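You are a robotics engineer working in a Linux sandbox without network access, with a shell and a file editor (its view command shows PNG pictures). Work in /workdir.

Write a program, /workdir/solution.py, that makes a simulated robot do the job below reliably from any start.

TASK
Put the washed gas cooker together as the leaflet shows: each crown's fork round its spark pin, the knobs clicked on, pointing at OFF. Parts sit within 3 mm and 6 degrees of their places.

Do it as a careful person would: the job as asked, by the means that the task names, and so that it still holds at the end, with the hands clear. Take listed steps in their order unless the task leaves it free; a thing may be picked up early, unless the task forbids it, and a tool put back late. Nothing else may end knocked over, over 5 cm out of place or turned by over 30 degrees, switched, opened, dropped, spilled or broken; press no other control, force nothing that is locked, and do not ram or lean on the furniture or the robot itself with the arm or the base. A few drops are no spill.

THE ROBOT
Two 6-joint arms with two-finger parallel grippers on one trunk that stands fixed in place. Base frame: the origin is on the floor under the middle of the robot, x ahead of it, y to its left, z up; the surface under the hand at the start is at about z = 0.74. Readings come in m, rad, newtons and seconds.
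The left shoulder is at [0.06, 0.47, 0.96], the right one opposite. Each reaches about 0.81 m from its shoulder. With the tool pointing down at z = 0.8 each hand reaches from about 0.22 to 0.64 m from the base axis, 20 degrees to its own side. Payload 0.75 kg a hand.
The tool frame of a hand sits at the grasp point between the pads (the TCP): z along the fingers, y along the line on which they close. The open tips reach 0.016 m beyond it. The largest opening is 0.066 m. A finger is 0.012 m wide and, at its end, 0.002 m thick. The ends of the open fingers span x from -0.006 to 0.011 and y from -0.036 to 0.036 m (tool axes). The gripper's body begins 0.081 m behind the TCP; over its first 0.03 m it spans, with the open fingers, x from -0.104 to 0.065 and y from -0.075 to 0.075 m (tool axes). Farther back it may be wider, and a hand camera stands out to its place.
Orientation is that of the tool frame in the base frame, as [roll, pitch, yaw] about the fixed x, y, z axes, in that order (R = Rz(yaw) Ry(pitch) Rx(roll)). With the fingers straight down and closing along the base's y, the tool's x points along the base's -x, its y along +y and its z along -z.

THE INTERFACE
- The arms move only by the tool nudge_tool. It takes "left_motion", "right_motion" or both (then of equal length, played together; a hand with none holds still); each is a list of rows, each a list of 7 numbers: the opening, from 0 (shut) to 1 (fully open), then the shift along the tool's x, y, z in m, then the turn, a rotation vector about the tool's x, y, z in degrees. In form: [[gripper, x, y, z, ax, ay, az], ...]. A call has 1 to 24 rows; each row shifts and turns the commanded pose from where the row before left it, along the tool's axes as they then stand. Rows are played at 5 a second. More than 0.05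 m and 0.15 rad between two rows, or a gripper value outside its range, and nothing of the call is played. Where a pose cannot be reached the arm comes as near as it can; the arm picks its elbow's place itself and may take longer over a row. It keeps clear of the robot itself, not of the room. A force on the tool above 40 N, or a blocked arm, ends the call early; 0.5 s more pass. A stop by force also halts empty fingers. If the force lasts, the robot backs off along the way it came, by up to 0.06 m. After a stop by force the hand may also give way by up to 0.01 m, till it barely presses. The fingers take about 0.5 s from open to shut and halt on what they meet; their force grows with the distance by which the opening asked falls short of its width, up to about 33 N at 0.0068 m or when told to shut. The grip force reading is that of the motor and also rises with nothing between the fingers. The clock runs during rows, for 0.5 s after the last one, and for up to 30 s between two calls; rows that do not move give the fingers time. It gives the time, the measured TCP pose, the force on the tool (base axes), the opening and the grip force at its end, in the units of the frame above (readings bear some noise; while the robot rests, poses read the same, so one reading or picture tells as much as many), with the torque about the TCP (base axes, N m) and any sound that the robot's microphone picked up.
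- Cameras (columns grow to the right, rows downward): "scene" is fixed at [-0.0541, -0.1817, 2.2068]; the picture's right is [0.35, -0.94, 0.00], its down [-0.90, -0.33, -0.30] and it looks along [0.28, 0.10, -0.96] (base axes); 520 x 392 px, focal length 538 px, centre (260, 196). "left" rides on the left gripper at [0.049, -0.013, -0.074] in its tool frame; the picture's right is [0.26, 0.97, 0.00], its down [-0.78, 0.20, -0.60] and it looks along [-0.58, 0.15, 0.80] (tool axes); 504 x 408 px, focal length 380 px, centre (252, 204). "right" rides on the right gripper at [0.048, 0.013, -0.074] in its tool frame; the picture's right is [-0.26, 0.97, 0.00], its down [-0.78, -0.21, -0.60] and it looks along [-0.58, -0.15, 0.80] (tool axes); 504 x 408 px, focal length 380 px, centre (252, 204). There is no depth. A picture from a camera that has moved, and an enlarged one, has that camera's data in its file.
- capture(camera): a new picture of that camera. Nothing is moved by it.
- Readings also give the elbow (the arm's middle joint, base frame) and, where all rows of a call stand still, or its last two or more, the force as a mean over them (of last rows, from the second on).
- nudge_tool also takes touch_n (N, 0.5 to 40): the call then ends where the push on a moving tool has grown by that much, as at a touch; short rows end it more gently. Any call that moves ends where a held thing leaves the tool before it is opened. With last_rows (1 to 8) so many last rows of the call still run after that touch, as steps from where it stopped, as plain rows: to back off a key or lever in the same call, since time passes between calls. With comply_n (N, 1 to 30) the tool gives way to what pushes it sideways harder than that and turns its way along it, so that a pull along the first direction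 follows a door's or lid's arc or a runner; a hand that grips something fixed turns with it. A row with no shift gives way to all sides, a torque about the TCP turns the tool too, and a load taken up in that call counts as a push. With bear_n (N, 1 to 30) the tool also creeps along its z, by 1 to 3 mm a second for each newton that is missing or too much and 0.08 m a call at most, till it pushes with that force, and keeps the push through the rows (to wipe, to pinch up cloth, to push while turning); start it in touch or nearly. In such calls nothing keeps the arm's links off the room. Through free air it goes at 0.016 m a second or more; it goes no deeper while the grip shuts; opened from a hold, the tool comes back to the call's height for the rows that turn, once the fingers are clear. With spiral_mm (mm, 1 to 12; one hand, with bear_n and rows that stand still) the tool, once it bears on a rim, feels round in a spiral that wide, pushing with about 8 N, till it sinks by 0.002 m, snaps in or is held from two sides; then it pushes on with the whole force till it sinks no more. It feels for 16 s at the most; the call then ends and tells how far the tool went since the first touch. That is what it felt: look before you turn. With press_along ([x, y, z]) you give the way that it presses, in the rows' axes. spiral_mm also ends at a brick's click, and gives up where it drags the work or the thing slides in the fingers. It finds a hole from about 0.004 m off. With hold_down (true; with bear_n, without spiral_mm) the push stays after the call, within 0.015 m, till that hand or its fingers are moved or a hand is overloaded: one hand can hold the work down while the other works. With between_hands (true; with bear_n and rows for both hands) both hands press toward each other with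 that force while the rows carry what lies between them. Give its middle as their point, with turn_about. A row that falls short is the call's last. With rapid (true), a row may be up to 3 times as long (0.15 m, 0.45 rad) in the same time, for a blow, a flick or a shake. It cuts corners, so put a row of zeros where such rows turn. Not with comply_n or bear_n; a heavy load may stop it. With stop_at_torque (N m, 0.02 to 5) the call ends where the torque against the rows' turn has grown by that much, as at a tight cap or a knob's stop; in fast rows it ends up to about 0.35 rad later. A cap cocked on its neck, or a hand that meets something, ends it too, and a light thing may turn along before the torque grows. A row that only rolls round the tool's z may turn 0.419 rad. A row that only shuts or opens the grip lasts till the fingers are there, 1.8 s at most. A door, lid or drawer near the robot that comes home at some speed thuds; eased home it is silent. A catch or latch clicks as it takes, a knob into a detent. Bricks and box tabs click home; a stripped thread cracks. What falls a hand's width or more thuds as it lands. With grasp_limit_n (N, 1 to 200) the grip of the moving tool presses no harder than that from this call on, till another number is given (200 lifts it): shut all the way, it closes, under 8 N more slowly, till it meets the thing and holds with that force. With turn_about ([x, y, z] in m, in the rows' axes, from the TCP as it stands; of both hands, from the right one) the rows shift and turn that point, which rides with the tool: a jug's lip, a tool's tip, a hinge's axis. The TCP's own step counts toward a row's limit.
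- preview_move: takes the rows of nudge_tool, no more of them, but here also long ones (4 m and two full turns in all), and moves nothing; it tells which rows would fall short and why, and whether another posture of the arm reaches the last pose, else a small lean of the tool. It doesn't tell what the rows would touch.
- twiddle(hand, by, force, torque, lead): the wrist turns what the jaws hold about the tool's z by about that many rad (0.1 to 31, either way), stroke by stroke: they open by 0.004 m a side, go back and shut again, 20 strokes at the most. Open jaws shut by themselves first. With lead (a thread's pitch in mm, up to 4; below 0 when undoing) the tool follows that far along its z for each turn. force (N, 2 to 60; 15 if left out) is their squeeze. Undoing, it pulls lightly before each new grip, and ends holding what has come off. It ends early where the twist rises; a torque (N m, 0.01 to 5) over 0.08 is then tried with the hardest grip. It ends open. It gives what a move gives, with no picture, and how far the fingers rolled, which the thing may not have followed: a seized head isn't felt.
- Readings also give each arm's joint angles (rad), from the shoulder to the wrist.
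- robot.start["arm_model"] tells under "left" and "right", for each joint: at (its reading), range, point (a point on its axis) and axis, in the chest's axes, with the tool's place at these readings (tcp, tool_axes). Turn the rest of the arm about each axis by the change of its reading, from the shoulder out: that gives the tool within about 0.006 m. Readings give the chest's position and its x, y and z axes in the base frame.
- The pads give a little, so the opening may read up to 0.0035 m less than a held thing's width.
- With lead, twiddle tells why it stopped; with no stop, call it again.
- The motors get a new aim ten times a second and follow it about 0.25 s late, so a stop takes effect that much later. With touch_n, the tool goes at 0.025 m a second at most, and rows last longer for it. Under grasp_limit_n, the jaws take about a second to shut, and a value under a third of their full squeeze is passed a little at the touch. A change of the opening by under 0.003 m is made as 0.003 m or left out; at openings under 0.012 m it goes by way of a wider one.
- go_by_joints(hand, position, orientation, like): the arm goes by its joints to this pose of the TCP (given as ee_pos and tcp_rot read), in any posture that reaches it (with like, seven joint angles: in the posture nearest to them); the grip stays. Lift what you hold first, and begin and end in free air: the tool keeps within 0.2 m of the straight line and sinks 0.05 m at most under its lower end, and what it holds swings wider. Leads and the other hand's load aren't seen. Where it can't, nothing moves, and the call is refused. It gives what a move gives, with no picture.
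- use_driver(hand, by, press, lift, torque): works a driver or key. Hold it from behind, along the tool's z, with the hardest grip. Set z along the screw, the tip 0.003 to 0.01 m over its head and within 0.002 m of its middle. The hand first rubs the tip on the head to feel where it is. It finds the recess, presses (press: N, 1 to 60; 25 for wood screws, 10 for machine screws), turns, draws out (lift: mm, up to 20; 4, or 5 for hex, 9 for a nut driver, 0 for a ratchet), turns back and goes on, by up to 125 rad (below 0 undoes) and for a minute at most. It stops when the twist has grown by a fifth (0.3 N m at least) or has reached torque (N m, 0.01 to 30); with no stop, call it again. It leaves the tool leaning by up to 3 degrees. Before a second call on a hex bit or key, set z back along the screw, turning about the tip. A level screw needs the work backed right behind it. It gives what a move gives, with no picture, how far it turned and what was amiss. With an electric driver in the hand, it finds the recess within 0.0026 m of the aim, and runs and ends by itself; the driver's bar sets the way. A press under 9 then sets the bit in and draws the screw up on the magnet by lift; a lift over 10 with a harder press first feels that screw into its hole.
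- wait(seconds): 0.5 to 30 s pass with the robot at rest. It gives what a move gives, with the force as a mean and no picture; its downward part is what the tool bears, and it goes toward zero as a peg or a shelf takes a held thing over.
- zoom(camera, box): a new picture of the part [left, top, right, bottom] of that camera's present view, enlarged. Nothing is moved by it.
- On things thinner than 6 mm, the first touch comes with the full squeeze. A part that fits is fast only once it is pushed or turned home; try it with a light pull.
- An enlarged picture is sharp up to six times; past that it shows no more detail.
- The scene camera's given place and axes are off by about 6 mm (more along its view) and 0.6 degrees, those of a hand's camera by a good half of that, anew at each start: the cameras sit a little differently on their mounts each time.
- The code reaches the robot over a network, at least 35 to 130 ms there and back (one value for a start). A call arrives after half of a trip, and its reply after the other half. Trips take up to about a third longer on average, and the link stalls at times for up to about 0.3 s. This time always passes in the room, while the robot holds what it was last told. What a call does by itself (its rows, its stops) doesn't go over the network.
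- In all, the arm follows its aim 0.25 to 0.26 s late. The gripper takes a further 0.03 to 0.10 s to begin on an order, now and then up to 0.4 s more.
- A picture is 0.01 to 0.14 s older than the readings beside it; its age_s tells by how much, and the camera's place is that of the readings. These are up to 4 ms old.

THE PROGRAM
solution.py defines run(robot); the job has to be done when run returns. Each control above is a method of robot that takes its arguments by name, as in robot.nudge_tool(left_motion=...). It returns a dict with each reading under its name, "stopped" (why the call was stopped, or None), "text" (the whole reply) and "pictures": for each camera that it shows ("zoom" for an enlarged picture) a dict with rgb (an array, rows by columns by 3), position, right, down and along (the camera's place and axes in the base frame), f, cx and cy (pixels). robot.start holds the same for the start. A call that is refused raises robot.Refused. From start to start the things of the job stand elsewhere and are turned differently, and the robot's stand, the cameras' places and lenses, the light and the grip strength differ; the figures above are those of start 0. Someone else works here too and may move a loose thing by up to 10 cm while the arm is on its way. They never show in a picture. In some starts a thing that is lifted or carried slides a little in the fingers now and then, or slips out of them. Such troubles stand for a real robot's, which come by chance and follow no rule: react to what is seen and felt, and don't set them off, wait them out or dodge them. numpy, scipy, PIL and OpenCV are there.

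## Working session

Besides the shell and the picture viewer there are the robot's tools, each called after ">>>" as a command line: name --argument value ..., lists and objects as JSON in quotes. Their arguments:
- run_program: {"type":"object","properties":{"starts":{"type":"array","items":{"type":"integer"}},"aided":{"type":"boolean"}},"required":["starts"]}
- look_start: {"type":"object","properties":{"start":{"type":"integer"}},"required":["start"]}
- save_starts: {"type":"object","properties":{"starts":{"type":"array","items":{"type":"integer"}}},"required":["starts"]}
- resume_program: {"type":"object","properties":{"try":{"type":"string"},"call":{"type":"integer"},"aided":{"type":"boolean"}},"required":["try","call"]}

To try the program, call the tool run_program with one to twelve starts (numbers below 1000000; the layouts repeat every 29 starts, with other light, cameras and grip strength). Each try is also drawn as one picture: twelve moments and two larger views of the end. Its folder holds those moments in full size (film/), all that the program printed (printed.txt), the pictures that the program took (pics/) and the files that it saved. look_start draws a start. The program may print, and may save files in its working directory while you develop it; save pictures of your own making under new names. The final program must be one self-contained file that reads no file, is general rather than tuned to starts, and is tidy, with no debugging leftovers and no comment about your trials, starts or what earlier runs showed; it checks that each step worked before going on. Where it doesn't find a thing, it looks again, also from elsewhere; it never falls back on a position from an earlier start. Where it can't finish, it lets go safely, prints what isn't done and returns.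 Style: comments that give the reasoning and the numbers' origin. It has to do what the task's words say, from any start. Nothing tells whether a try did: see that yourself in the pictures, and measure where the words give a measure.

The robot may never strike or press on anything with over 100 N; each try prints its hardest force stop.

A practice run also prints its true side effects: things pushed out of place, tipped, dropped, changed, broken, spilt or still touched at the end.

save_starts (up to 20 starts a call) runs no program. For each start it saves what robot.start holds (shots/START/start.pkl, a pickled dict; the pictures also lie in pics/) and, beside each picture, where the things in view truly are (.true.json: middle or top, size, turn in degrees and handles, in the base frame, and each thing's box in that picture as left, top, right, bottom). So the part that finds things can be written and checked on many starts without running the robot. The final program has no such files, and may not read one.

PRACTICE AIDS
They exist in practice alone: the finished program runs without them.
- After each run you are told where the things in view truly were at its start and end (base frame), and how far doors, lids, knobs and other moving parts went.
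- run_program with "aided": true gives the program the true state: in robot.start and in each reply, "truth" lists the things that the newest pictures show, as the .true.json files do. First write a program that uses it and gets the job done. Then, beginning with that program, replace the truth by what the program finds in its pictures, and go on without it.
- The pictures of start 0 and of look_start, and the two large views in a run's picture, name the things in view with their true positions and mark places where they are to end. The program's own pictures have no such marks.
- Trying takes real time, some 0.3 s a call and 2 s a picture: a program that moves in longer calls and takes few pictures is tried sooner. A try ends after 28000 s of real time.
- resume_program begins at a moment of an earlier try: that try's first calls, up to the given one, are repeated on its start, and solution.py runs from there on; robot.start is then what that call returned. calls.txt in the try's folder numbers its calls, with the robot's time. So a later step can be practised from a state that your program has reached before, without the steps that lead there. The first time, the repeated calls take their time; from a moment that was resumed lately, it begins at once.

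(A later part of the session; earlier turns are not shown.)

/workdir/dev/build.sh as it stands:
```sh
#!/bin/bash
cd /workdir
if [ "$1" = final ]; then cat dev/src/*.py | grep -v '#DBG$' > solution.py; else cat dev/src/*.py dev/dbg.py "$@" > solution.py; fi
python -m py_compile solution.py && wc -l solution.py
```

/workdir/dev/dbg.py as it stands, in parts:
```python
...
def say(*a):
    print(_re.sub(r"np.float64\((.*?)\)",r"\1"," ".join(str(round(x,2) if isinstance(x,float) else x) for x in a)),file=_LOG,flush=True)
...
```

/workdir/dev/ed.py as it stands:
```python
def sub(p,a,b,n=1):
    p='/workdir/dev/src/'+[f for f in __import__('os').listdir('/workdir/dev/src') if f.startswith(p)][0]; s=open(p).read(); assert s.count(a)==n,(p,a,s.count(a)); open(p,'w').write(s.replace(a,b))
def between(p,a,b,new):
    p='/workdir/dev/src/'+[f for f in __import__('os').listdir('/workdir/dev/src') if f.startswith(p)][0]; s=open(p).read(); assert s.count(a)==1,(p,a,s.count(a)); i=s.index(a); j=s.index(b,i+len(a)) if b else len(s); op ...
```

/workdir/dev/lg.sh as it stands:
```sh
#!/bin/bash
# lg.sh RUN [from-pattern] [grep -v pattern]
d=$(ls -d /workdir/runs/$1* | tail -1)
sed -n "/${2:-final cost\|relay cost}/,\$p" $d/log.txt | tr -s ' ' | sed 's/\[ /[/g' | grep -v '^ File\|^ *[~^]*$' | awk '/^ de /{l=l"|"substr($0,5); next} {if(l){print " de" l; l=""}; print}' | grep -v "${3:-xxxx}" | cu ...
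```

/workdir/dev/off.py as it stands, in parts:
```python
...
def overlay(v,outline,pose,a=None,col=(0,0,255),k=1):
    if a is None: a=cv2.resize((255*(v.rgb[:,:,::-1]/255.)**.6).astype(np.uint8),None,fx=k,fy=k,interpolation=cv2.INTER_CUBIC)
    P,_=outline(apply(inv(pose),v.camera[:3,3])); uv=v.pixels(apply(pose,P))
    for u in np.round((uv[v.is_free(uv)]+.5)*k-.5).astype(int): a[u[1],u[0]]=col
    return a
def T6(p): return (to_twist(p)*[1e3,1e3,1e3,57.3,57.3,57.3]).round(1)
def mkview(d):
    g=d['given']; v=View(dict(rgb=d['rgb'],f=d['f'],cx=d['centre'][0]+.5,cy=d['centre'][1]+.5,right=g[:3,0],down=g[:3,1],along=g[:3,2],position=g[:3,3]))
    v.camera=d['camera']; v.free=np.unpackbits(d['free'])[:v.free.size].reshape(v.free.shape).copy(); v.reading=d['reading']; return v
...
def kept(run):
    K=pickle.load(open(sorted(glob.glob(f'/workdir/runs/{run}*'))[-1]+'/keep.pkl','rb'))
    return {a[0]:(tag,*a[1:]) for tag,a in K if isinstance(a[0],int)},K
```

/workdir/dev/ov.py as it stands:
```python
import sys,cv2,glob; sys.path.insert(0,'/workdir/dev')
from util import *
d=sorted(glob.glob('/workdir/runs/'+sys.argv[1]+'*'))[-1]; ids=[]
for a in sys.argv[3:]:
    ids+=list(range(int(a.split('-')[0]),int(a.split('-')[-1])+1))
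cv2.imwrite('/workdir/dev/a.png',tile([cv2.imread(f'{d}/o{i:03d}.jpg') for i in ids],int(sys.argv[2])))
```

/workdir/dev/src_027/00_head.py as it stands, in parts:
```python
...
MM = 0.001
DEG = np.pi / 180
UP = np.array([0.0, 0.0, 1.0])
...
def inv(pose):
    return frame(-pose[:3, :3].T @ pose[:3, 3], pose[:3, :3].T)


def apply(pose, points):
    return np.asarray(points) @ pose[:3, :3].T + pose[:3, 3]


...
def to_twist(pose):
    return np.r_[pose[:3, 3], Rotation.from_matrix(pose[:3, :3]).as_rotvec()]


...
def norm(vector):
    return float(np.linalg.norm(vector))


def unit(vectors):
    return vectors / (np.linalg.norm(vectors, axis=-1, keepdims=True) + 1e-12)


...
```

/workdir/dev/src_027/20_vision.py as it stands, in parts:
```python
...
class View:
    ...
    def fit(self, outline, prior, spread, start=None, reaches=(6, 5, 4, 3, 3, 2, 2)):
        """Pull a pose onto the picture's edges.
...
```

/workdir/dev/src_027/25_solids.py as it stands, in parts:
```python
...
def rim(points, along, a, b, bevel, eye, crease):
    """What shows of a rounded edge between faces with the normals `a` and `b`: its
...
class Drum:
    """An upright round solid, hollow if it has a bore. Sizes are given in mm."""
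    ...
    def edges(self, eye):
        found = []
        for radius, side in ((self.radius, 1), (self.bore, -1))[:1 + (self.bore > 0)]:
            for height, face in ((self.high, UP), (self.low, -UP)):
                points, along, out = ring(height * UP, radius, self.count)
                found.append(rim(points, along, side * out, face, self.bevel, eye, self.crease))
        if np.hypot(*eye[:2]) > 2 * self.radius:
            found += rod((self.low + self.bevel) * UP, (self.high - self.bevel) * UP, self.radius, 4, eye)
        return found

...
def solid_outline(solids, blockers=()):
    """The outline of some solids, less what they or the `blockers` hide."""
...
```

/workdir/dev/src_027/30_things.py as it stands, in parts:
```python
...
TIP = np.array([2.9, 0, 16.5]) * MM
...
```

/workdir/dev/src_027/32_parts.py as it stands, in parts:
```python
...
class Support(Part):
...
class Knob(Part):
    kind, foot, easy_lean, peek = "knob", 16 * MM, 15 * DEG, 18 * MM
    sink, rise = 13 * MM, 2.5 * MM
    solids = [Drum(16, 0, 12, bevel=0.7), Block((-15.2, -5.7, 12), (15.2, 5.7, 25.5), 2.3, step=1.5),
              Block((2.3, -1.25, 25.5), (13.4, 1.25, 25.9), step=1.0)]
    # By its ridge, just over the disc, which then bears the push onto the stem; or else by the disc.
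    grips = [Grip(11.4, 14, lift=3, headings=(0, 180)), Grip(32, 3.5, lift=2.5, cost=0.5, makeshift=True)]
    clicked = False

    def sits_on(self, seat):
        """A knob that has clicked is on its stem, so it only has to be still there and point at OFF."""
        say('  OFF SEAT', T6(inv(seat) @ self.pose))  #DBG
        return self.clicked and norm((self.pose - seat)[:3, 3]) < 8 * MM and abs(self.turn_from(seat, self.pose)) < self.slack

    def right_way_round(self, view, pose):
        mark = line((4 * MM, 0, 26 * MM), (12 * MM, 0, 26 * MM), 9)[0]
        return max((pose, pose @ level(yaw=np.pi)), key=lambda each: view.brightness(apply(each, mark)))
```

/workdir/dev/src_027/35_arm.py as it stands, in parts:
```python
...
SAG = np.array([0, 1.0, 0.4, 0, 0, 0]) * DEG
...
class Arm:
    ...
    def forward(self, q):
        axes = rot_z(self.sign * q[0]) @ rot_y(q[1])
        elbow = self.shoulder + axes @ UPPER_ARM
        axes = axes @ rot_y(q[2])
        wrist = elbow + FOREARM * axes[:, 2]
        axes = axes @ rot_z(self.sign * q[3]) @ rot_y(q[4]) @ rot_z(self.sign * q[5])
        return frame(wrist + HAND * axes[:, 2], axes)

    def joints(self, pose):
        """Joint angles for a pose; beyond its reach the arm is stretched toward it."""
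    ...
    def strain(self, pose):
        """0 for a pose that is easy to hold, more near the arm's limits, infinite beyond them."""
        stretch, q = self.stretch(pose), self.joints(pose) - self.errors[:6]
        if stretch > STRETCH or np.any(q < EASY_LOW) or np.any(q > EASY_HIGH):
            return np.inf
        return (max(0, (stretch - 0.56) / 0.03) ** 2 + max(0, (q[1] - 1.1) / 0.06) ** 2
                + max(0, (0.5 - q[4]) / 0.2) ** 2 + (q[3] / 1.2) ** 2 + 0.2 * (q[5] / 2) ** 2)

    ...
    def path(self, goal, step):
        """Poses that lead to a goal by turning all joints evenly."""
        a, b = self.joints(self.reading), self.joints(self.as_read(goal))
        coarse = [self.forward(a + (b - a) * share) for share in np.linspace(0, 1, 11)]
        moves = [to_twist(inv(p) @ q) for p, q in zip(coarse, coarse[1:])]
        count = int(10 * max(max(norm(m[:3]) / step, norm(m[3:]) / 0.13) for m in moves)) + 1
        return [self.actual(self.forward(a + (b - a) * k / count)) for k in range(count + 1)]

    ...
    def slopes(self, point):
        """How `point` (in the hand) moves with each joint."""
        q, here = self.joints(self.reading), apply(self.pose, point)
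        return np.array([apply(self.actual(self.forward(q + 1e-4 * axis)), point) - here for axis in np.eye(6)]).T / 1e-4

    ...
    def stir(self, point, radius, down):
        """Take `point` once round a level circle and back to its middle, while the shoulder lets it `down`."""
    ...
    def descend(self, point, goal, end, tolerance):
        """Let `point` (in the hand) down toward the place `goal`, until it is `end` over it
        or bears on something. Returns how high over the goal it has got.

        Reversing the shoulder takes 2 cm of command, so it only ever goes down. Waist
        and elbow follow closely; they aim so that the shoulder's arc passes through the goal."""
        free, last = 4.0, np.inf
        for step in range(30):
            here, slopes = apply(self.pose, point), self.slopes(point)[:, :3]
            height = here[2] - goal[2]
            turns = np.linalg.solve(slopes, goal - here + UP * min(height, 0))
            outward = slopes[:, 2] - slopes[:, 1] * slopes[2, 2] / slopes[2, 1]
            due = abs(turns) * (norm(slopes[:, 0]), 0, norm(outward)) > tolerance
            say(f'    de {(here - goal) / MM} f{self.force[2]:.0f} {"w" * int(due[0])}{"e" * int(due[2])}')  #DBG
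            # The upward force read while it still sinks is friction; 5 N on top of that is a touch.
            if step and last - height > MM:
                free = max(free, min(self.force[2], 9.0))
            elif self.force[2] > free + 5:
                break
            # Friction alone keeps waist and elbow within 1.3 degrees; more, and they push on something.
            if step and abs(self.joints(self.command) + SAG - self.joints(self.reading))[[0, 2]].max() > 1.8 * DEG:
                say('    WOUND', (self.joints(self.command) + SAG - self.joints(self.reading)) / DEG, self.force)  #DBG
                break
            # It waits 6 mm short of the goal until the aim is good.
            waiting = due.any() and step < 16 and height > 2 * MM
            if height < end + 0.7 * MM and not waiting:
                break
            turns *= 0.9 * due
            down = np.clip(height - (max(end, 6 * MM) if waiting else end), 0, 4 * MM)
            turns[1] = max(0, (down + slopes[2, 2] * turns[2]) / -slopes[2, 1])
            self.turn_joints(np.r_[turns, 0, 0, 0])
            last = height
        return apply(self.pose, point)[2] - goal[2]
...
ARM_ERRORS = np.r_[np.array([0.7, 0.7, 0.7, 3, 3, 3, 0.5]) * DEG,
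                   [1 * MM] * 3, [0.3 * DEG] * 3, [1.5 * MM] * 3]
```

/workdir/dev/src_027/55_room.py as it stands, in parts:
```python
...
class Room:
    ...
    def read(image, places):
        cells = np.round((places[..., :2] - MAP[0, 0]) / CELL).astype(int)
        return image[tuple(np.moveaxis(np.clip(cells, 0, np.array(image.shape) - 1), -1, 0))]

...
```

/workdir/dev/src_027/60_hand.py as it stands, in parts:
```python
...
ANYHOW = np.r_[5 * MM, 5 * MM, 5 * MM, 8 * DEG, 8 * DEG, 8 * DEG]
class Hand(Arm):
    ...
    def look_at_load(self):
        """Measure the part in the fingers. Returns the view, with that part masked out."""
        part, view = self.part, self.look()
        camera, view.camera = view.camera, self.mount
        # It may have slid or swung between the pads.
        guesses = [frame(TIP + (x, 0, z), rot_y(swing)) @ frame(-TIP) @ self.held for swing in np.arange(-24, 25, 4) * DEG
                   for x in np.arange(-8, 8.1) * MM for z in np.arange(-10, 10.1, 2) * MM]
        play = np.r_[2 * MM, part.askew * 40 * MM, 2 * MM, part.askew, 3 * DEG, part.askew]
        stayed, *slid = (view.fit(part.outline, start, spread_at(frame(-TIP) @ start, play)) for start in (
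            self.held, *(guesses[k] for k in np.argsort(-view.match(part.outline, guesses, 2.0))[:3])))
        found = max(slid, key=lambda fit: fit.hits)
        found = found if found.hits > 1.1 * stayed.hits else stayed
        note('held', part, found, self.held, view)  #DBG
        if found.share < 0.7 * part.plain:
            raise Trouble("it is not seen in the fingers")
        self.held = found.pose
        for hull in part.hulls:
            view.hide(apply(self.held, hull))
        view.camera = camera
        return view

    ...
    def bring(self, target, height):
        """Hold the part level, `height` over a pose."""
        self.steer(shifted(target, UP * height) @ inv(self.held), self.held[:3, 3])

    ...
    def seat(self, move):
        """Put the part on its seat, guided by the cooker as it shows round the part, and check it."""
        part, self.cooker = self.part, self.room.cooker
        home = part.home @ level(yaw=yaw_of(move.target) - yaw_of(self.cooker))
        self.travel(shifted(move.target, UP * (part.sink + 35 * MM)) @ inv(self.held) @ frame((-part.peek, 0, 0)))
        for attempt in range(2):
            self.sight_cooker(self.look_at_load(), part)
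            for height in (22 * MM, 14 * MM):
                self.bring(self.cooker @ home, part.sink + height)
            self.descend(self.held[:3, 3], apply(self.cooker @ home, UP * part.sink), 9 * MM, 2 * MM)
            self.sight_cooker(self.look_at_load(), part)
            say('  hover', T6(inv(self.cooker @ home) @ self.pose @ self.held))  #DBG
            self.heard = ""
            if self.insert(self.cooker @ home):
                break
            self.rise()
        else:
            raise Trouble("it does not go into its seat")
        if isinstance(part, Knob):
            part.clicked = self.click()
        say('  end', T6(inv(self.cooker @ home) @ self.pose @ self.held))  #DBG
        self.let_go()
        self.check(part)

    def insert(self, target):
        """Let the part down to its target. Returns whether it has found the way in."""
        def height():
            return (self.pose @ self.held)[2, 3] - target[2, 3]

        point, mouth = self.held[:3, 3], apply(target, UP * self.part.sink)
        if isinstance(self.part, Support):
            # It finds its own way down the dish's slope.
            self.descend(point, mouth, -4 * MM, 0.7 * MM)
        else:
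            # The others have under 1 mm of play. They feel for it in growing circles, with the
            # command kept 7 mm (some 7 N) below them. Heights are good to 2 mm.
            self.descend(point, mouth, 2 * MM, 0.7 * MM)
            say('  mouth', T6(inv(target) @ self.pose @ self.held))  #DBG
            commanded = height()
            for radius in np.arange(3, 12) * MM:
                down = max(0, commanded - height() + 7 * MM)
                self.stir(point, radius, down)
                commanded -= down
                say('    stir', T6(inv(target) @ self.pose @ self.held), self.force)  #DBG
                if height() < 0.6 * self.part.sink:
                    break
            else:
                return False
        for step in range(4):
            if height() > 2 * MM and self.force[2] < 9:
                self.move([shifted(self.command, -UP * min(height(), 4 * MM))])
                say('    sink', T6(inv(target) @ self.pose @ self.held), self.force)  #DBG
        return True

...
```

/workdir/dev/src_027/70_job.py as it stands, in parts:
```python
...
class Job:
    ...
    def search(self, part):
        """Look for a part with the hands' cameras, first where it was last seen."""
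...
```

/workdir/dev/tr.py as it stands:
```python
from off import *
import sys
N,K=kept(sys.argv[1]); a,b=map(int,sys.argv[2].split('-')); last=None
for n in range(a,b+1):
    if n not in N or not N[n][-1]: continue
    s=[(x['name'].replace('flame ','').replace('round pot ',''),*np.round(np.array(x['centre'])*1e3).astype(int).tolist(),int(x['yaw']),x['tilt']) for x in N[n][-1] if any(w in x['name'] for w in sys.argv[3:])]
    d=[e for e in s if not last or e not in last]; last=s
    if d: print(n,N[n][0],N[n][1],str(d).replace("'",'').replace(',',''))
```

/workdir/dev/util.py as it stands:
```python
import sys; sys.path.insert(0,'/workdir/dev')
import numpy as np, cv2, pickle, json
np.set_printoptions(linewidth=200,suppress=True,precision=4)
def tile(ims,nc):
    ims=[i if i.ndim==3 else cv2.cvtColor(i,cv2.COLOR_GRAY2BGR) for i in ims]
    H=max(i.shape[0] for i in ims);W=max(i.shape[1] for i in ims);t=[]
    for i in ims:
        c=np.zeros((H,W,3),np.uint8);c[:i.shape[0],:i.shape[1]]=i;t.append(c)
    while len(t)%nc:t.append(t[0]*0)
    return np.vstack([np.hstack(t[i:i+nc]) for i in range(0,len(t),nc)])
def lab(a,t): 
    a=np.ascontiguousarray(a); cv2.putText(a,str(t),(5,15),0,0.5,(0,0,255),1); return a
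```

```bash
cd /workdir/dev; ./lg.sh 027 'large cap left final' 'stir' 260 | head -18; echo; ./lg.sh 027 'knob right final' 'stir\|press' 260 | head -16; echo;  ./lg.sh 027 'medium cap left final' 'stir' 260 | sed -n 6,16p; cat t34.py; python t34.py 027 262 12
```

```text
large cap left final cost 0.0 lean 0 grip 0 t=405
 [68/c312] find large cap share 0.98 hits 79 [1.7 1. -0.3 -0.3 0.2 0. ]
 de|[2. -2.1 23.7] f4 e|[1.2 -0.9 16. ] f2 e|[3.2 -3.7 11.2] f2 |[3.6 -3.4 9. ] f2 e|[2.7 -2.9 6.8] f2 e|[2.3 -1.7 5.7] f4 |[1.9 -1.1 2.9] f4 |[0.9 0.3 -0.8] f5 
 at grasp [-0.6 0.9 0.9 -0.1 1.5 -0.1] tip [0.9 0.3 -0.8]
 width 57.4 59.0
 [69/c324] held large cap share 0.88 hits 52 [0.4 0.8 1.1 0.4 -0.1 -0. ]
 [70/c326] held large cap share 0.98 hits 58 [0. 0. 0.2 -0. -0.7 0. ]
 [71/c326] cooker share 0.73 hits 51 [1.4 1.1 -0.3 0.1 0.1 0.3]
 de|[-0.9 -1. 13.5] f4 e|[-1.7 -0.6 6.5] f2 e|[1. -2.6 6.6] f-0 
 [72/c331] held large cap share 0.93 hits 55 [-0. 0. -0. -0. 0.1 0. ]
 [73/c331] cooker share 0.72 hits 49 [1.2 0.6 -0.9 0.2 -0.5 -0. ]
 hover [-2.2 -2.7 13.6 -0.4 -0.3 -0.3]
 de|[1.6 -3.1 6.1] f-0 we|[1.9 -3.3 5.9] f2 we|[2.7 -2.2 5.7] f2 e|[1.1 -0.6 5.2] f0 |[0.5 0.3 2.1] f1 
 mouth [0.5 -0.3 9.6 0.6 -0.5 -0.2]
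 sink [-1. -1.4 4.3 0.8 -0.1 -0.2] [-6.4 1. 15. ]
 end [-1. -1.4 4.3 0.8 -0.1 -0.2]
 opened [0.6 -0.6 0.3]
 [74/c350] check large cap share 0.94 hits 67 [0.5 -0.6 -5.1 -1.2 -1.8 0. ]

knob right final cost 0.2 lean 0 grip 0 t=713
 [123/c557] find knob share 0.69 hits 113 [1.6 -0.6 0. -0.2 0.1 -1.9]
 anew right True cost 0.2 lean 0 1.95
 de|[-0.2 -2.3 20.4] f3 we|[6.8 1.9 15.9] f2 w|[5.4 3.2 12.3] f3 |[4.3 2.8 8.5] f4 e|[4. 2.7 7.4] f4 e|[2.6 1.8 5.2] f2 |[1.6 1.4 2.2] f4 |[1.2 1.4 1.7] f4 |[0.5 0.8 -0.1] f5 
 at grasp [-0.8 1.1 0.2 0.8 1.3 0.2] tip [0.5 0.8 -0.1]
 width 10.8 11.4
 [124/c570] held knob share 0.69 hits 68 [1. 0.1 -0. -0.1 -0.1 -0.9]
 [125/c573] held knob share 0.66 hits 64 [-0.2 0.2 -0.8 0.6 -0.2 1.8]
 [126/c573] cooker share 0.77 hits 50 [0.2 -0.7 -0.6 -0.1 0. -0.3]
 de|[-0.7 0.6 15.8] f3 e|[0.1 0.6 10.8] f1 e|[1.7 2.9 9.6] f1 
 [127/c578] held knob share 0.66 hits 62 [-3.9 0.7 2.8 2.1 15.8 0.5]
 [128/c578] cooker share 0.87 hits 23 [-0.6 -0.4 -0.1 -0.1 0.2 -0.2]
 hover [-3. 3.7 26.3 1.9 16. 0.3]
 de|[-3.1 3.6 13.3] f1 we|[1.3 3.4 8.5] f-0 e|[1.8 3.7 8.3] f2 e|[1.7 3.1 7.7] f4 e|[1.6 2.7 6.1] f3 e|[0.9 1.4 4.7] f3 |[0.6 1.1 4.2] f4 |[0.3 0.4 1.9] f7 
 mouth [0.3 0.4 14.9 0.9 16.7 0.2]
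 HEARD 599 'snap'

 width 49.5 51.0
 [58/c261] held medium cap share 0.94 hits 57 [-1. 0.6 1.3 -0. 0.3 0. ]
 [59/c263] held medium cap share 0.94 hits 56 [0. 0. -0. 0.1 -0.1 -0. ]
 [60/c263] cooker share 0.82 hits 47 [0.3 -0.6 0.8 0.1 -0.3 -0.1]
 de|[-0. -2.4 31.1] f-2 e|[1.8 -5.2 36.4] f-3 |[2.1 -5.6 32.7] f3 |[2. -4.9 31.3] f1 
 WOUND [-0.1 1.3 -1.8 0.1 1.1 -0. ] [-4.8 8. 0.7]
 [61/c269] held medium cap share 0.94 hits 56 [0.1 -0. -0.1 0. -0. -0. ]
 [62/c269] cooker share 0.85 hits 45 [0.4 -0.5 0.4 0. -0.4 -0. ]
 hover [4.3 -3.6 38.5 -1. -1.9 -0.2]
 de|[2.1 -5.2 31. ] f1 w|[1.5 -3.8 27.4] f3 we
 WOUND [-0.2 1.5 -2. 0.1 0.9 -0.1] [-2.4 3.5 2.6]
from off import *
np.set_printoptions(linewidth=200,suppress=True,precision=0)
N,K=kept(sys.argv[1]); L=[a for t,a in K if t=='lag']
for a in L[int(sys.argv[2]):][:int(sys.argv[3])]: print(a[0][0],'q',a[2]*1e3,'lag',(a[1]-a[2])*1e3,a[3],a[5])
l q [ 507.   61. 1993.   69. 1016.   -1.] lag [ -7. -38.   6.   4.  -4.  -4.] [10. -6. -1.] False
l q [1448. -487. 1960.    2. 1630.   -0.] lag [  2. -21. -17.  -2.   9.   0.] [ 1. -3. -5.] False
r q [ 415.  -24. 2397. -100.  725. -181.] lag [-10.  -5.   1.   2.   3. -10.] [1. 2. 7.] False
r q [ 410.   75. 2396.  -96.  670. -186.] lag [-1. -6. -8.  1. -3. -5.] [-10.  -3.   3.] False
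r q [ 417.  118. 2395.  -97.  607. -183.] lag [ 1. -4. -5. -0. -5. -2.] [-4. -3.  5.] False
r q [ 418.  150. 2375. -100.  599. -178.] lag [ -0.  -1. -17.   3.   3.  -7.] [-9. -3.  4.] False
r q [ 417.  173. 2359.  -96.  601. -183.] lag [  1.  -3. -10.  -1.   1.  -2.] [-8. -7.  2.] False
r q [ 416.  180. 2358.  -97.  599. -185.] lag [ 2.  2. -5.  0.  2. -0.] [-2.  0.  4.] False
r q [ 417.  191. 2358.  -99.  600. -182.] lag [ 0.  2.  1.  2.  2. -3.] [2. 0. 5.] False
r q [ 416.  198. 2358.  -99.  599. -185.] lag [ 1. -2.  6.  2.  2. -0.] [2. 1. 4.] False
r q [ 416.  199. 2364.  -98.  600. -183.] lag [ 1. -2.  4.  1.  2. -2.] [5. 2. 4.] False
r q [ 418.  210. 2366.  -99.  601. -179.] lag [-0.  1.  2.  2.  1. -6.] [-1.  0.  4.] False
```

```bash
cd /workdir/dev; python ov.py 027 3 69 70 72 124 125 127; cat dbg.py | head -80
```

```text
# ---- dev harness
import re as _re, pickle, time as _time, os as _os, traceback as _tb
np.set_printoptions(linewidth=250,suppress=True,precision=1)
_LOG=open('log.txt','w'); _KEEP=[]; _N=[0]; _R=[None]
def T6(p): return to_twist(p)*[1e3,1e3,1e3,57.3,57.3,57.3]
def say(*a):
    print(_re.sub(r"np.float64\((.*?)\)",r"\1"," ".join(str(round(x,2) if isinstance(x,float) else x) for x in a)),file=_LOG,flush=True)
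def keep(tag,*a):
    _KEEP.append((tag,[dict(rgb=x.rgb,f=x.f,centre=x.centre,camera=x.camera,given=x.given,free=np.packbits(x.free),reading=getattr(x,'reading',None)) if isinstance(x,View) else x for x in a]))
def note(tag,part,found,prior,view,outline=None):
    _N[0]+=1; outline=outline or part.outline
    say(f'  [{_N[0]}/c{_R[0].n}] {tag} {part.name if part else ""} share {found.share:.2f} hits {found.hits:.0f}',T6(inv(prior)@found.pose))
    a=(255*(view.rgb[:,:,::-1]/255.)**.6).astype(np.uint8); a=np.ascontiguousarray(a); a[view.free==0]//=np.array([1,1,2],np.uint8)
    P,_=outline(apply(inv(found.pose),view.camera[:3,3])); uv=view.pixels(apply(found.pose,P))
    for u in np.round(uv[view.is_free(uv)]).astype(int): a[u[1],u[0]]=(0,0,255)
    cv2.putText(a,f'{_N[0]} {tag} {found.share:.2f}',(5,15),0,0.5,(0,0,255),1); cv2.imwrite(f'o{_N[0]:03d}.jpg',a,[1,93])
    keep(tag,_N[0],part.name if part else None,found.pose,prior,view,_R[0].truth)
class Spy:
    def __init__(s,r): s.r=r; s.start=r.start; s.Refused=r.Refused; s.n=0; s.truth=None; _R[0]=s
    def __getattr__(s,name):
        def f(**k):
            s.n+=1; o=getattr(s.r,name)(**k); s.truth=o.get('truth',s.truth)
            if o.get('stopped'): say('   STOP',s.n,o['stopped'],o.get('time'))
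            if 'out of reach' in o.get('text',''): say('   REACH',s.n,[l for l in o['text'].split('\n') if 'out of reach' in l][0][:200])
            if o.get('heard'): say('   HEARD',s.n,repr(o.get('heard')))
            return o
        return f
_run=run
def run(robot):
    t=_time.time()
    try: _run(Spy(robot))
    except Exception:
        say(_tb.format_exc()); print(_tb.format_exc()[-600:])
    say('calls',_R[0].n,'real',round(_time.time()-t))
    pickle.dump(_KEEP,open('keep.pkl','wb'))
```

View /workdir/dev/a.png

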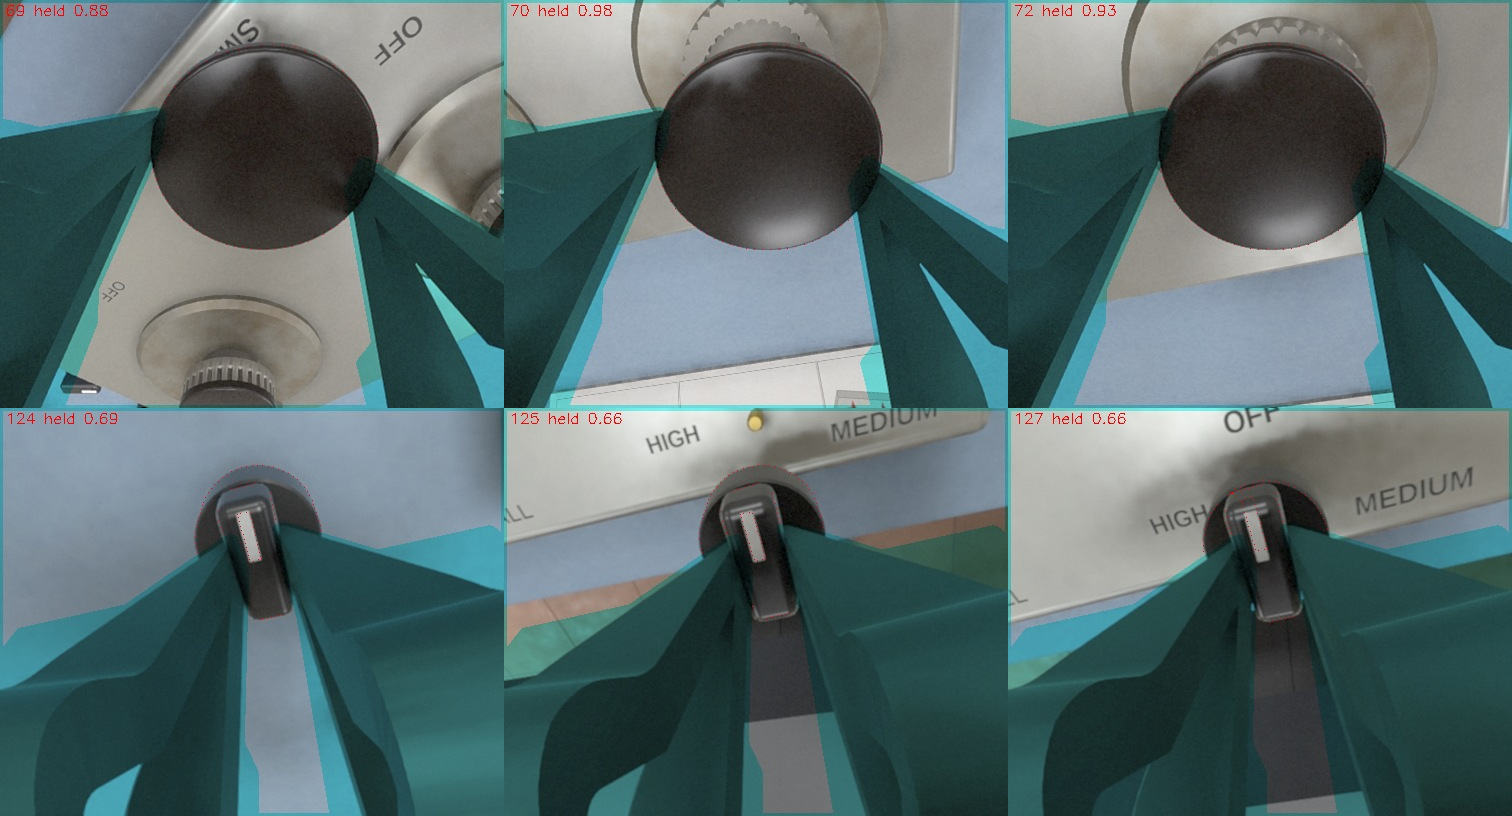

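```bash
cd /workdir/dev; cat off.py; cat > t40.py <<'EOF'
from off import *
np.set_printoptions(linewidth=200,suppress=True,precision=0)
N,K=kept(sys.argv[1]); L=[a for t,a in K if t=='lag']
for i,a in enumerate(L):
    if a[2][2]<0.75 or a[1][2]<0.75: print(i,a[0][0],'q',a[2]*1e3,'lag',(a[1]-a[2])*1e3,a[3],a[5])
EOF
python t40.py 027 | head -40
```

```text
from util import *
import glob,time
exec(''.join(l for f in sorted(glob.glob('/workdir/dev/src/*.py')) for l in open(f) if not l.rstrip().endswith('#DBG')))
class Fake:
    def __init__(s,start): s.start=start
def NOM(h): return frame([.0486,.0129*(1 if h=='right' else -1),-.0738],Rotation.from_euler('xyz',[-36.65,0,90+14.83*(1 if h=='right' else -1)],degrees=True).as_matrix())
def overlay(v,outline,pose,a=None,col=(0,0,255),k=1):
    if a is None: a=cv2.resize((255*(v.rgb[:,:,::-1]/255.)**.6).astype(np.uint8),None,fx=k,fy=k,interpolation=cv2.INTER_CUBIC)
    P,_=outline(apply(inv(pose),v.camera[:3,3])); uv=v.pixels(apply(pose,P))
    for u in np.round((uv[v.is_free(uv)]+.5)*k-.5).astype(int): a[u[1],u[0]]=col
    return a
def T6(p): return (to_twist(p)*[1e3,1e3,1e3,57.3,57.3,57.3]).round(1)
def mkview(d):
    g=d['given']; v=View(dict(rgb=d['rgb'],f=d['f'],cx=d['centre'][0]+.5,cy=d['centre'][1]+.5,right=g[:3,0],down=g[:3,1],along=g[:3,2],position=g[:3,3]))
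    v.camera=d['camera']; v.free=np.unpackbits(d['free'])[:v.free.size].reshape(v.free.shape).copy(); v.reading=d['reading']; return v
def mk(n):
    w=n.split(); return {'crown':lambda:Crown(w[0]),'cap':lambda:Cap(w[0]),'knob':Knob,'support':Support}[w[-1]]()
def kept(run):
    K=pickle.load(open(sorted(glob.glob(f'/workdir/runs/{run}*'))[-1]+'/keep.pkl','rb'))
    return {a[0]:(tag,*a[1:]) for tag,a in K if isinstance(a[0],int)},K
10 r q [ 958.  803.  596.   -0. 1909.    3.] lag [ -7.   5. -35.   0.  14.  -3.] [-14. -21.  -8.] False
185 l q [ 982.  990.  566.   53. 1324.   57.] lag [  2. -54.  -7.   1.  -3.  -1.] [ 17. -24.  -1.] False
186 l q [ 983.  982.  638.   59. 1260.   57.] lag [ -2. -46. -28.   5.  13.  -5.] [ 17. -25.  -1.] False
187 l q [ 979.  972.  625.   68. 1265.   53.] lag [ -3. -21. -24.   0.   6.  -6.] [-9. 12. -2.] False
188 l q [ 979.  974.  607.   68. 1268.   55.] lag [ -2.  -5. -25.  -0.   4.  -7.] [-14.  20.  -3.] False
189 l q [ 979.  975.  617.   68. 1254.   54.] lag [ -2.  -0. -35.  -0.  17.  -6.] [ 4. -6.  3.] False
190 l q [ 979.  975.  622.   66. 1253.   48.] lag [ -2.   6. -39.   1.  19.  -0.] [-5.  8.  1.] False
191 l q [ 979.  979.  624.   67. 1255.   50.] lag [ -3.   8. -42.   1.  16.  -2.] [-2.  4.  3.] False
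192 l q [ 976. 1008.  604.   68. 1261.   48.] lag [ -1.  -9. -21.  -0.  10.  -0.] [ 2. -3.  2.] False
193 l q [ 976. 1024.  610.   67. 1263.   47.] lag [ -0.  -7. -28.   1.   9.   1.] [-10.  14.  -2.] False
194 l q [ 978. 1044.  604.   67. 1253.   49.] lag [ -2.  -8. -22.   1.  19.  -2.] [  8. -12.   5.] False
195 l q [ 977. 1046.  598.   67. 1259.   49.] lag [  1. -20.  -1.  -0.  -6.   0.] [-12.  18.  -1.] False
196 l q [ 977. 1026.  510.   64. 1358.   49.] lag [ -0. -47. -11.   3.   1.  -0.] [-2.  3. -5.] False
203 r q [ 646. 1121.  740. -106.  783.   27.] lag [  4. -13.  -1.  -4. -13.   4.] [-21. -18.   3.] False
204 r q [ 648. 1123.  749. -114.  768.   35.] lag [  2.  -9. -10.   4.   2.  -4.] [9. 6. 3.] False
205 r q [ 648. 1122.  762. -115.  763.   36.] lag [  2.  -7. -15.   5.   8.  -5.] [6. 4. 3.] False
206 r q [ 648. 1124.  760. -110.  767.   31.] lag [  2.  -2. -13.   0.   3.   0.] [-9. -7.  4.] False
207 r q [ 650. 1133.  757. -111.  774.   34.] lag [  0.  -6. -10.   1.  -4.  -3.] [-6. -5.  5.] False
208 r q [ 650. 1138.  755. -110.  773.   33.] lag [ 0. -7. -8.  0. -3. -2.] [-21. -18.   6.] False
209 r q [ 650. 1139.  752. -110.  775.   35.] lag [-0. -9. -4.  0. -5. -4.] [-7. -7.  6.] False
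210 r q [ 649. 1081.  754. -106.  827.   28.] lag [  1. -59.  -4.  -3.   3.   5.] [ 2.  1. -6.] False
```

```bash
cd /workdir/dev; cat > t41.py <<'EOF'
from off import *
np.set_printoptions(linewidth=200,suppress=True,precision=1)
import pickle
class A(Arm):
    def __init__(s,side): s.side=side; s.sign=1 if side=='right' else -1; s.shoulder=np.array([0.06,-0.47*s.sign,0.96]); s.errors=np.zeros(len(ARM_ERRORS))
arms={k:A(k) for k in('left','right')}
R=[]
for run in sys.argv[1:]:
    N,K=kept(run); L=[a for t,a in K if t=='lag']
    for i,a in enumerate(L):
        if a[5]: continue
        arm=arms[a[0]]; q=a[2]; here=apply(arm.forward(q),TIP)
        if here[2]>0.87: continue
        S=np.array([apply(arm.forward(q+1e-4*e),TIP)-here for e in np.eye(6)]).T/1e-4
        lag=S@(a[1]+SAG-q); lag-=S[:,1]*lag[2]/S[2,1]
        R.append((norm(lag)/MM,abs((a[1]+SAG-q)[[0,2]]).max()/DEG,i,q[2],a[3][2]))
R=np.array(R); print(len(R),np.percentile(R[:,0],[50,90,99,100]),np.percentile(R[:,1],[50,90,99,100])); print(R[np.argsort(-R[:,0])[:12]])
EOF
python t41.py 027; python t41.py 023_start7 023_start11 023_start15 023_start3; python tr.py 027 68-74 'large flame cap'
```

```text
450 [1.8 3.4 5.6 7.4] [0.3 0.8 1.4 2. ]
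[[  7.4   1.  514.    1.7  20.9]
 [  6.2   0.5 452.    1.5   9.9]
 [  6.1   0.8 418.    1.5   2. ]
 [  5.9   0.9 513.    1.7  16.1]
 [  5.6   1.1 356.    1.9   2.8]
 [  5.5   0.8 456.    1.5  15.8]
 [  5.2   0.3 451.    1.5   4.3]
 [  5.2   0.7 512.    1.7  16.7]
 [  5.1   0.7 271.    2.4   3.5]
 [  5.1   0.7 251.    1.9   9. ]
 [  5.    0.6 252.    1.9  10.3]
 [  4.7   0.6 250.    1.9   7.6]]
648 [1.7 3.2 4.4 6. ] [0.4 0.9 1.5 2.7]
[[  6.    1.1 131.    1.1   3. ]
 [  5.3   0.7  18.    1.2   1.9]
 [  4.9   1.   57.    1.1   2.6]
 [  4.7   1.8 147.    1.1   1.7]
 [  4.6   0.7 171.    1.2   2.9]
 [  4.5   0.3  18.    1.    2.9]
 [  4.5   1.2  46.    1.2   5.1]
 [  4.4   0.7 179.    1.    1.8]
 [  4.3   0.3  28.    1.2   1.9]
 [  4.3   0.7 138.    1.2   3.9]
 [  4.3   0.4 210.    1.4   1.5]
 [  4.2   0.9  58.    1.2   4. ]]
68 find large cap [(large cap 307 60 804 -142 0)]
69 held large cap [(large cap 309 62 837 -142 0)]
70 held large cap [(large cap 407 275 876 -111 2)]
72 held large cap [(large cap 403 271 838 -112 1)]
74 check large cap [(large cap 403 272 826 -111 0)]
```

```bash
cd /workdir/dev; python - <<'EOF'
from ed import *
sub('35','''            here, slopes = apply(self.pose, point), self.slopes(point)[:, :3]
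            height = here[2] - goal[2]
            turns = np.linalg.solve(slopes, goal - here + UP * min(height, 0))
''','''            here, slopes = apply(self.pose, point), self.slopes(point)
            height = here[2] - goal[2]
            turns = np.linalg.solve(slopes[:, :3], goal - here + UP * min(height, 0))
''')
between('35','''            # Friction alone keeps waist''','''                break
            # It waits''','''            # Friction alone keeps it within 6 mm of the commanded arc; farther off, it pushes on something.
            lag = slopes @ (self.joints(self.command) + SAG - self.joints(self.reading))
            if step and norm(lag - slopes[:, 1] * lag[2] / slopes[2, 1]) > 9 * MM:
                say('    WOUND', (self.joints(self.command) + SAG - self.joints(self.reading)) / DEG, self.force)  #DBG
''')
sub('35','(stretch - 0.56) / 0.03)','(stretch - 0.55) / 0.035)')
sub('32','Drum(16, 0, 12, bevel=0.7)','Drum(16, 0, 12, bevel=0.7, crease=True)')
sub('60','''        found = max(slid, key=lambda fit: fit.hits)
        found = found if found.hits > 1.1 * stayed.hits else stayed
''','''        # Some pose always fits a little better by chance, so the farther it is, the better it has to fit.
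        found = max(stayed, *slid, key=lambda fit: fit.hits / (1 + (fit is not stayed) * (
            0.1 + 0.6 * norm(to_twist(inv(self.held) @ fit.pose)[3:]))))
''')
sub('60','''            say('  hover', T6(inv(self.cooker @ home) @ self.pose @ self.held))  #DBG
''','''            say('  hover', T6(inv(self.cooker @ home) @ self.pose @ self.held))  #DBG
            if norm(to_twist(inv(self.cooker @ home) @ self.pose @ self.held)[3:]) > 3 * DEG:
                self.bring(self.cooker @ home, part.sink + 12 * MM)
''')
between('60','''            commanded = height()
''','''        for step in range(4):''','''            commanded = self.pose[2, 3]
            for turn in range(9):
                down = max(0, commanded - self.pose[2, 3] + 7 * MM)
                self.stir(self.held[:3, 3], (3 + turn) * MM, down)
                commanded -= down
                say('    stir', T6(inv(target) @ self.pose @ self.held), self.force)  #DBG
                if turn in (3, 6) and height() > 0.6 * self.part.sink:
                    # It may have slid in the fingers, and be in already.
                    self.look_at_load()
                if height() < 0.6 * self.part.sink:
                    break
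            else:
                return False
''')
EOF
./build.sh; cat > t42.py <<'EOF'
from off import *
# knob fits with and without the crease
for run in sys.argv[1:]:
    N,K=kept(run)
    for n,(tag,name,pose,prior,d,truth) in N.items():
        if name!='knob' or tag not in('held','find','check'): continue
        v=mkview(d); k=Knob(); o=solid_outline([Drum(16,0,12,bevel=0.7)]+k.solids[1:]); st=prior if tag=='held' else pose
        a=v.fit(o,st,ANYHOW*.4); b=v.fit(k.outline,st,ANYHOW*.4)
        print(n,tag,f'{a.share:.2f} {a.hits:.0f} | {b.share:.2f} {b.hits:.0f}',T6(inv(a.pose)@b.pose))
EOF
python t42.py 027
```

```text
1778 solution.py
112 find 0.79 128 | 0.77 140 [ 0.   0.  -0.   0.   0.1 -0. ]
113 held 0.75 76 | 0.77 91 [ 0.  -0.  -0.2  0.1  0.4 -0.1]
114 find 0.80 123 | 0.78 137 [ 0.  -0.  -0.1  0.   0.1 -0.1]
115 find 0.86 139 | 0.86 156 [ 0.1  0.  -0.3 -0.1  0.6  0. ]
116 held 0.87 79 | 0.77 87 [-0.1  0.1 -0.9 -0.1  3.6  0.8]
117 held 0.90 80 | 0.79 87 [ 0.   0.  -0.1 -0.1  0.2 -0. ]
119 held 0.81 72 | 0.72 78 [ 0.1  0.  -0.3 -0.   0.4  0.1]
121 check 0.82 133 | 0.81 144 [ 0.   0.  -0.1 -0.1  0.1 -0.1]
123 find 0.69 112 | 0.69 124 [ 0.  -0.   0.  -0.1 -0.3 -0. ]
124 held 0.69 69 | 0.69 78 [-0.  -0.  -0.1 -0.2 -0.4 -0.4]
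125 held 0.67 65 | 0.62 72 [ 0.   0.  -0.1 -0.  -0.3  0.4]
127 held 0.56 56 | 0.51 59 [ 0.  -0.  -0.  -0.1 -0.1  0. ]
129 check 0.75 116 | 0.74 129 [-0.1  0.  -0.3  0.  -0.1  0. ]
131 find 0.61 81 | 0.59 93 [ 0.   0.  -0.  -0.1 -0.  -0. ]
132 held 0.82 75 | 0.79 91 [ 0.   0.1 -1.2 -2.8  0.6  0.6]
133 find 0.81 111 | 0.69 110 [ 0.   0.1 -0.1 -0.2  0.  -0.2]
134 find 0.79 128 | 0.75 136 [ 0.2  0.1 -0.9 -0.2  2.   0.1]
135 held 0.87 73 | 0.81 85 [ 0.   0.  -0.1 -0.   0.1  0. ]
136 held 0.87 74 | 0.71 80 [-0.1 -0.  -0.4 -0.6  2.9 -0.4]
138 held 0.87 72 | 0.75 77 [ 0.   0.  -0.1 -0.   0.1  0. ]
140 check 0.82 133 | 0.82 148 [ 0.   0.  -0.1 -0.   0.2 -0. ]
142 check 0.84 134 | 0.79 146 [-0.  -0.  -0.  -0.1  0.1  0. ]
144 check 0.82 134 | 0.82 153 [ 0.   0.1  0.2 -0.3 -1.1  0.5]
146 check 0.90 152 | 0.86 164 [-0.   0.   0.1 -0.1 -0.2 -0.1]
148 check 0.83 132 | 0.76 141 [-0.  -0.  -0.  -0.2  0.2 -0.2]
154 check 0.79 129 | 0.77 143 [-0.   0.2  0.4 -0.3 -1.2  0.3]
162 check 0.92 155 | 0.87 169 [-0.   0.   0.2 -0.1 -0.4 -0.1]
```

```bash
cd /workdir/dev; cat > t43.py <<'EOF'
from off import *
N,K=kept('027'); ims=[]
for n in (124,127,136,116):
    tag,name,pose,prior,d,truth=N[n]; v=mkview(d); k=Knob(); b=v.fit(k.outline,prior,ANYHOW*.4)
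    a=overlay(v,k.outline,b.pose,k=3); ims.append(a[120:680,520:1000])
cv2.imwrite('a.png',np.hstack(ims))
EOF
python t43.py
```

```text
(no output)
```

View /workdir/dev/a.png

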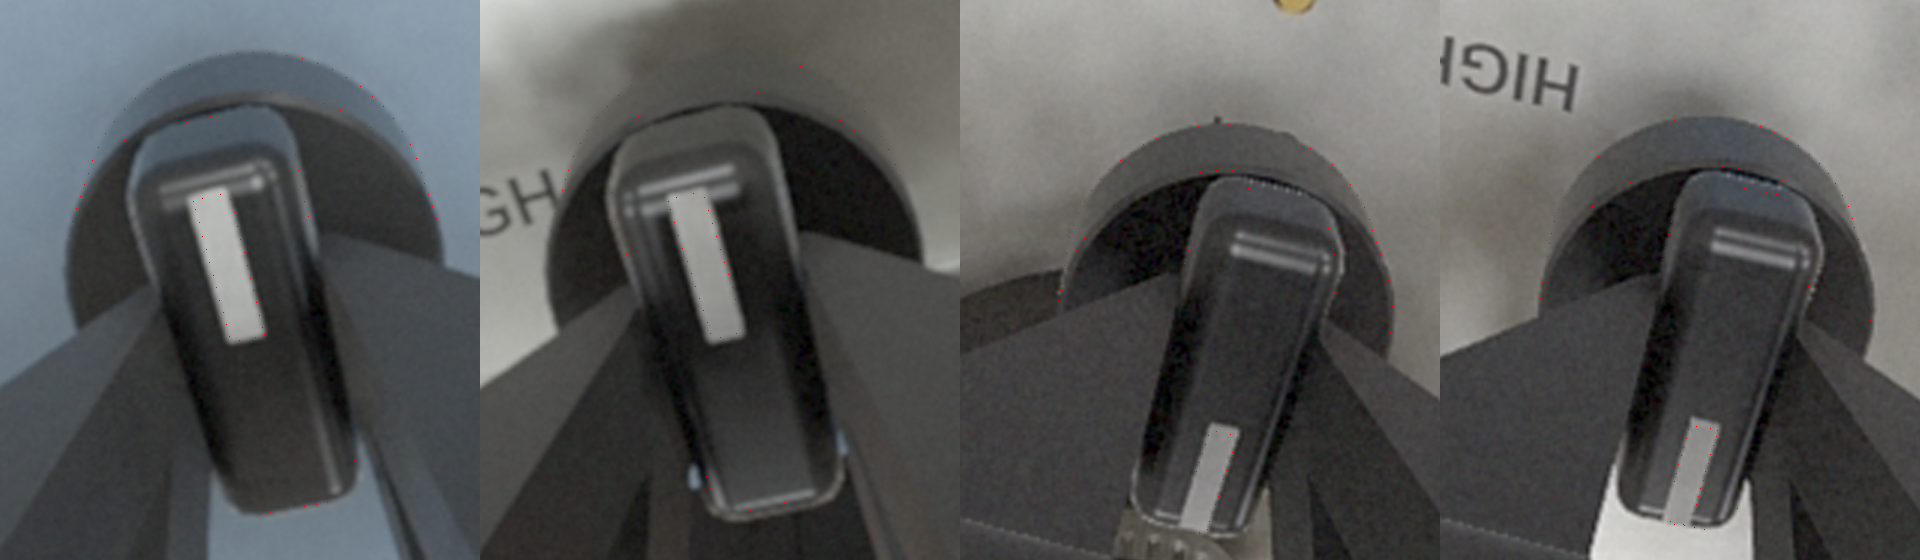

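```bash
cd /workdir/dev; cp src/25_solids.py /tmp/25_old.py; python - <<'EOF'
from ed import *
sub('25','''                found.append(rim(points, along, side * out, face, self.bevel, eye, self.crease))
''','''                found.append(rim(points, along, side * out, face, self.bevel, eye, False))
                if self.crease:
                    # The wall and its bevel mirror the table, so the visible edge is where the flat face begins.
                    toward = unit(eye - points)
                    keep = np.minimum((side * out * toward).sum(1), toward @ face) > 0.15
                    found.append(((points - side * self.bevel * out)[keep], along[keep]))
''')
EOF
python t42.py 027 | grep held; cat > t44.py <<'EOF'
from off import *
for run in sys.argv[1:]:
    N,K=kept(run); r=[]
    for n,(tag,name,pose,prior,d,truth) in N.items():
        if name!='pot support' or tag not in('held','find','check'): continue
        v=mkview(d); k=Support(); b=v.fit(k.outline,pose,ANYHOW*.4); r.append(b.hits)
    print(np.round(r),sum(r))
EOF
python t44.py 027; cp src/25_solids.py /tmp/25_new.py; cp /tmp/25_old.py src/25_solids.py; python t44.py 027; cp /tmp/25_new.py src/25_solids.py
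```

```text
113 held 0.75 76 | 0.74 87 [ 0.  -0.  -0.1  0.   0.2 -0. ]
116 held 0.87 79 | 0.88 97 [ 0.   0.  -0.1 -0.   0.1  0. ]
117 held 0.90 80 | 0.89 98 [ 0.   0.  -0.  -0.   0.1 -0. ]
119 held 0.81 72 | 0.83 90 [ 0.   0.  -0.1 -0.   0.1  0. ]
124 held 0.69 69 | 0.67 77 [-0.  0. -0. -0. -0. -0.]
125 held 0.67 65 | 0.67 77 [-0.   0.  -0.  -0.1 -0.1 -0. ]
127 held 0.56 56 | 0.60 69 [-0.  0. -0. -0. -0. -0.]
132 held 0.82 75 | 0.79 89 [-0.  -0.1  0.6  1.4 -0.2 -0.1]
135 held 0.87 73 | 0.89 92 [ 0.   0.  -0.1 -0.   0.1 -0. ]
136 held 0.87 74 | 0.85 88 [ 0.   0.1 -0.2  0.   0.1 -0. ]
138 held 0.87 72 | 0.87 88 [ 0.1  0.  -0.3 -0.1  0.1 -0. ]
[160.  68.  69.  56. 141. 189. 110. 113. 112. 167. 153. 101. 103.  87. 162. 218. 223. 258. 214. 219. 252.] 3174.505147636809
[163.  71.  72.  63. 142. 192. 117. 117. 116. 169. 158. 107. 114.  91. 162. 223. 228. 259. 218. 219. 253.] 3253.45374950893
```

```bash
cd /workdir/dev; ./build.sh; cat > ev.py <<'EOF'
# summary of runs: end state against the cooker, from the last truths kept, and the troubles
import sys,glob,re,os
for d in sorted(glob.glob(f'/workdir/runs/{sys.argv[1]}*'),key=lambda d:int(d.split('start')[-1])):
    if not os.path.exists(d+'/log.txt'): continue
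    L=open(d+'/log.txt').read().split('\n'); 
    ev=[l.strip()[:110] for l in L if re.search('TROUBLE|STOP|REACH|WOUND|REFUSED|Traceback|Error|HEARD(?!.*snap)',l)]
    print(d.split('/')[-1],L[-2],'moves',sum(' cost ' in l and 'anew' not in l for l in L),'stirs',sum('stir' in l for l in L),'lean',sum('lean out' in l for l in L))
    for e in ev[:int(sys.argv[2]) if len(sys.argv)>2 else 12]: print('    ',e)
EOF
```

```text
1783 solution.py
```

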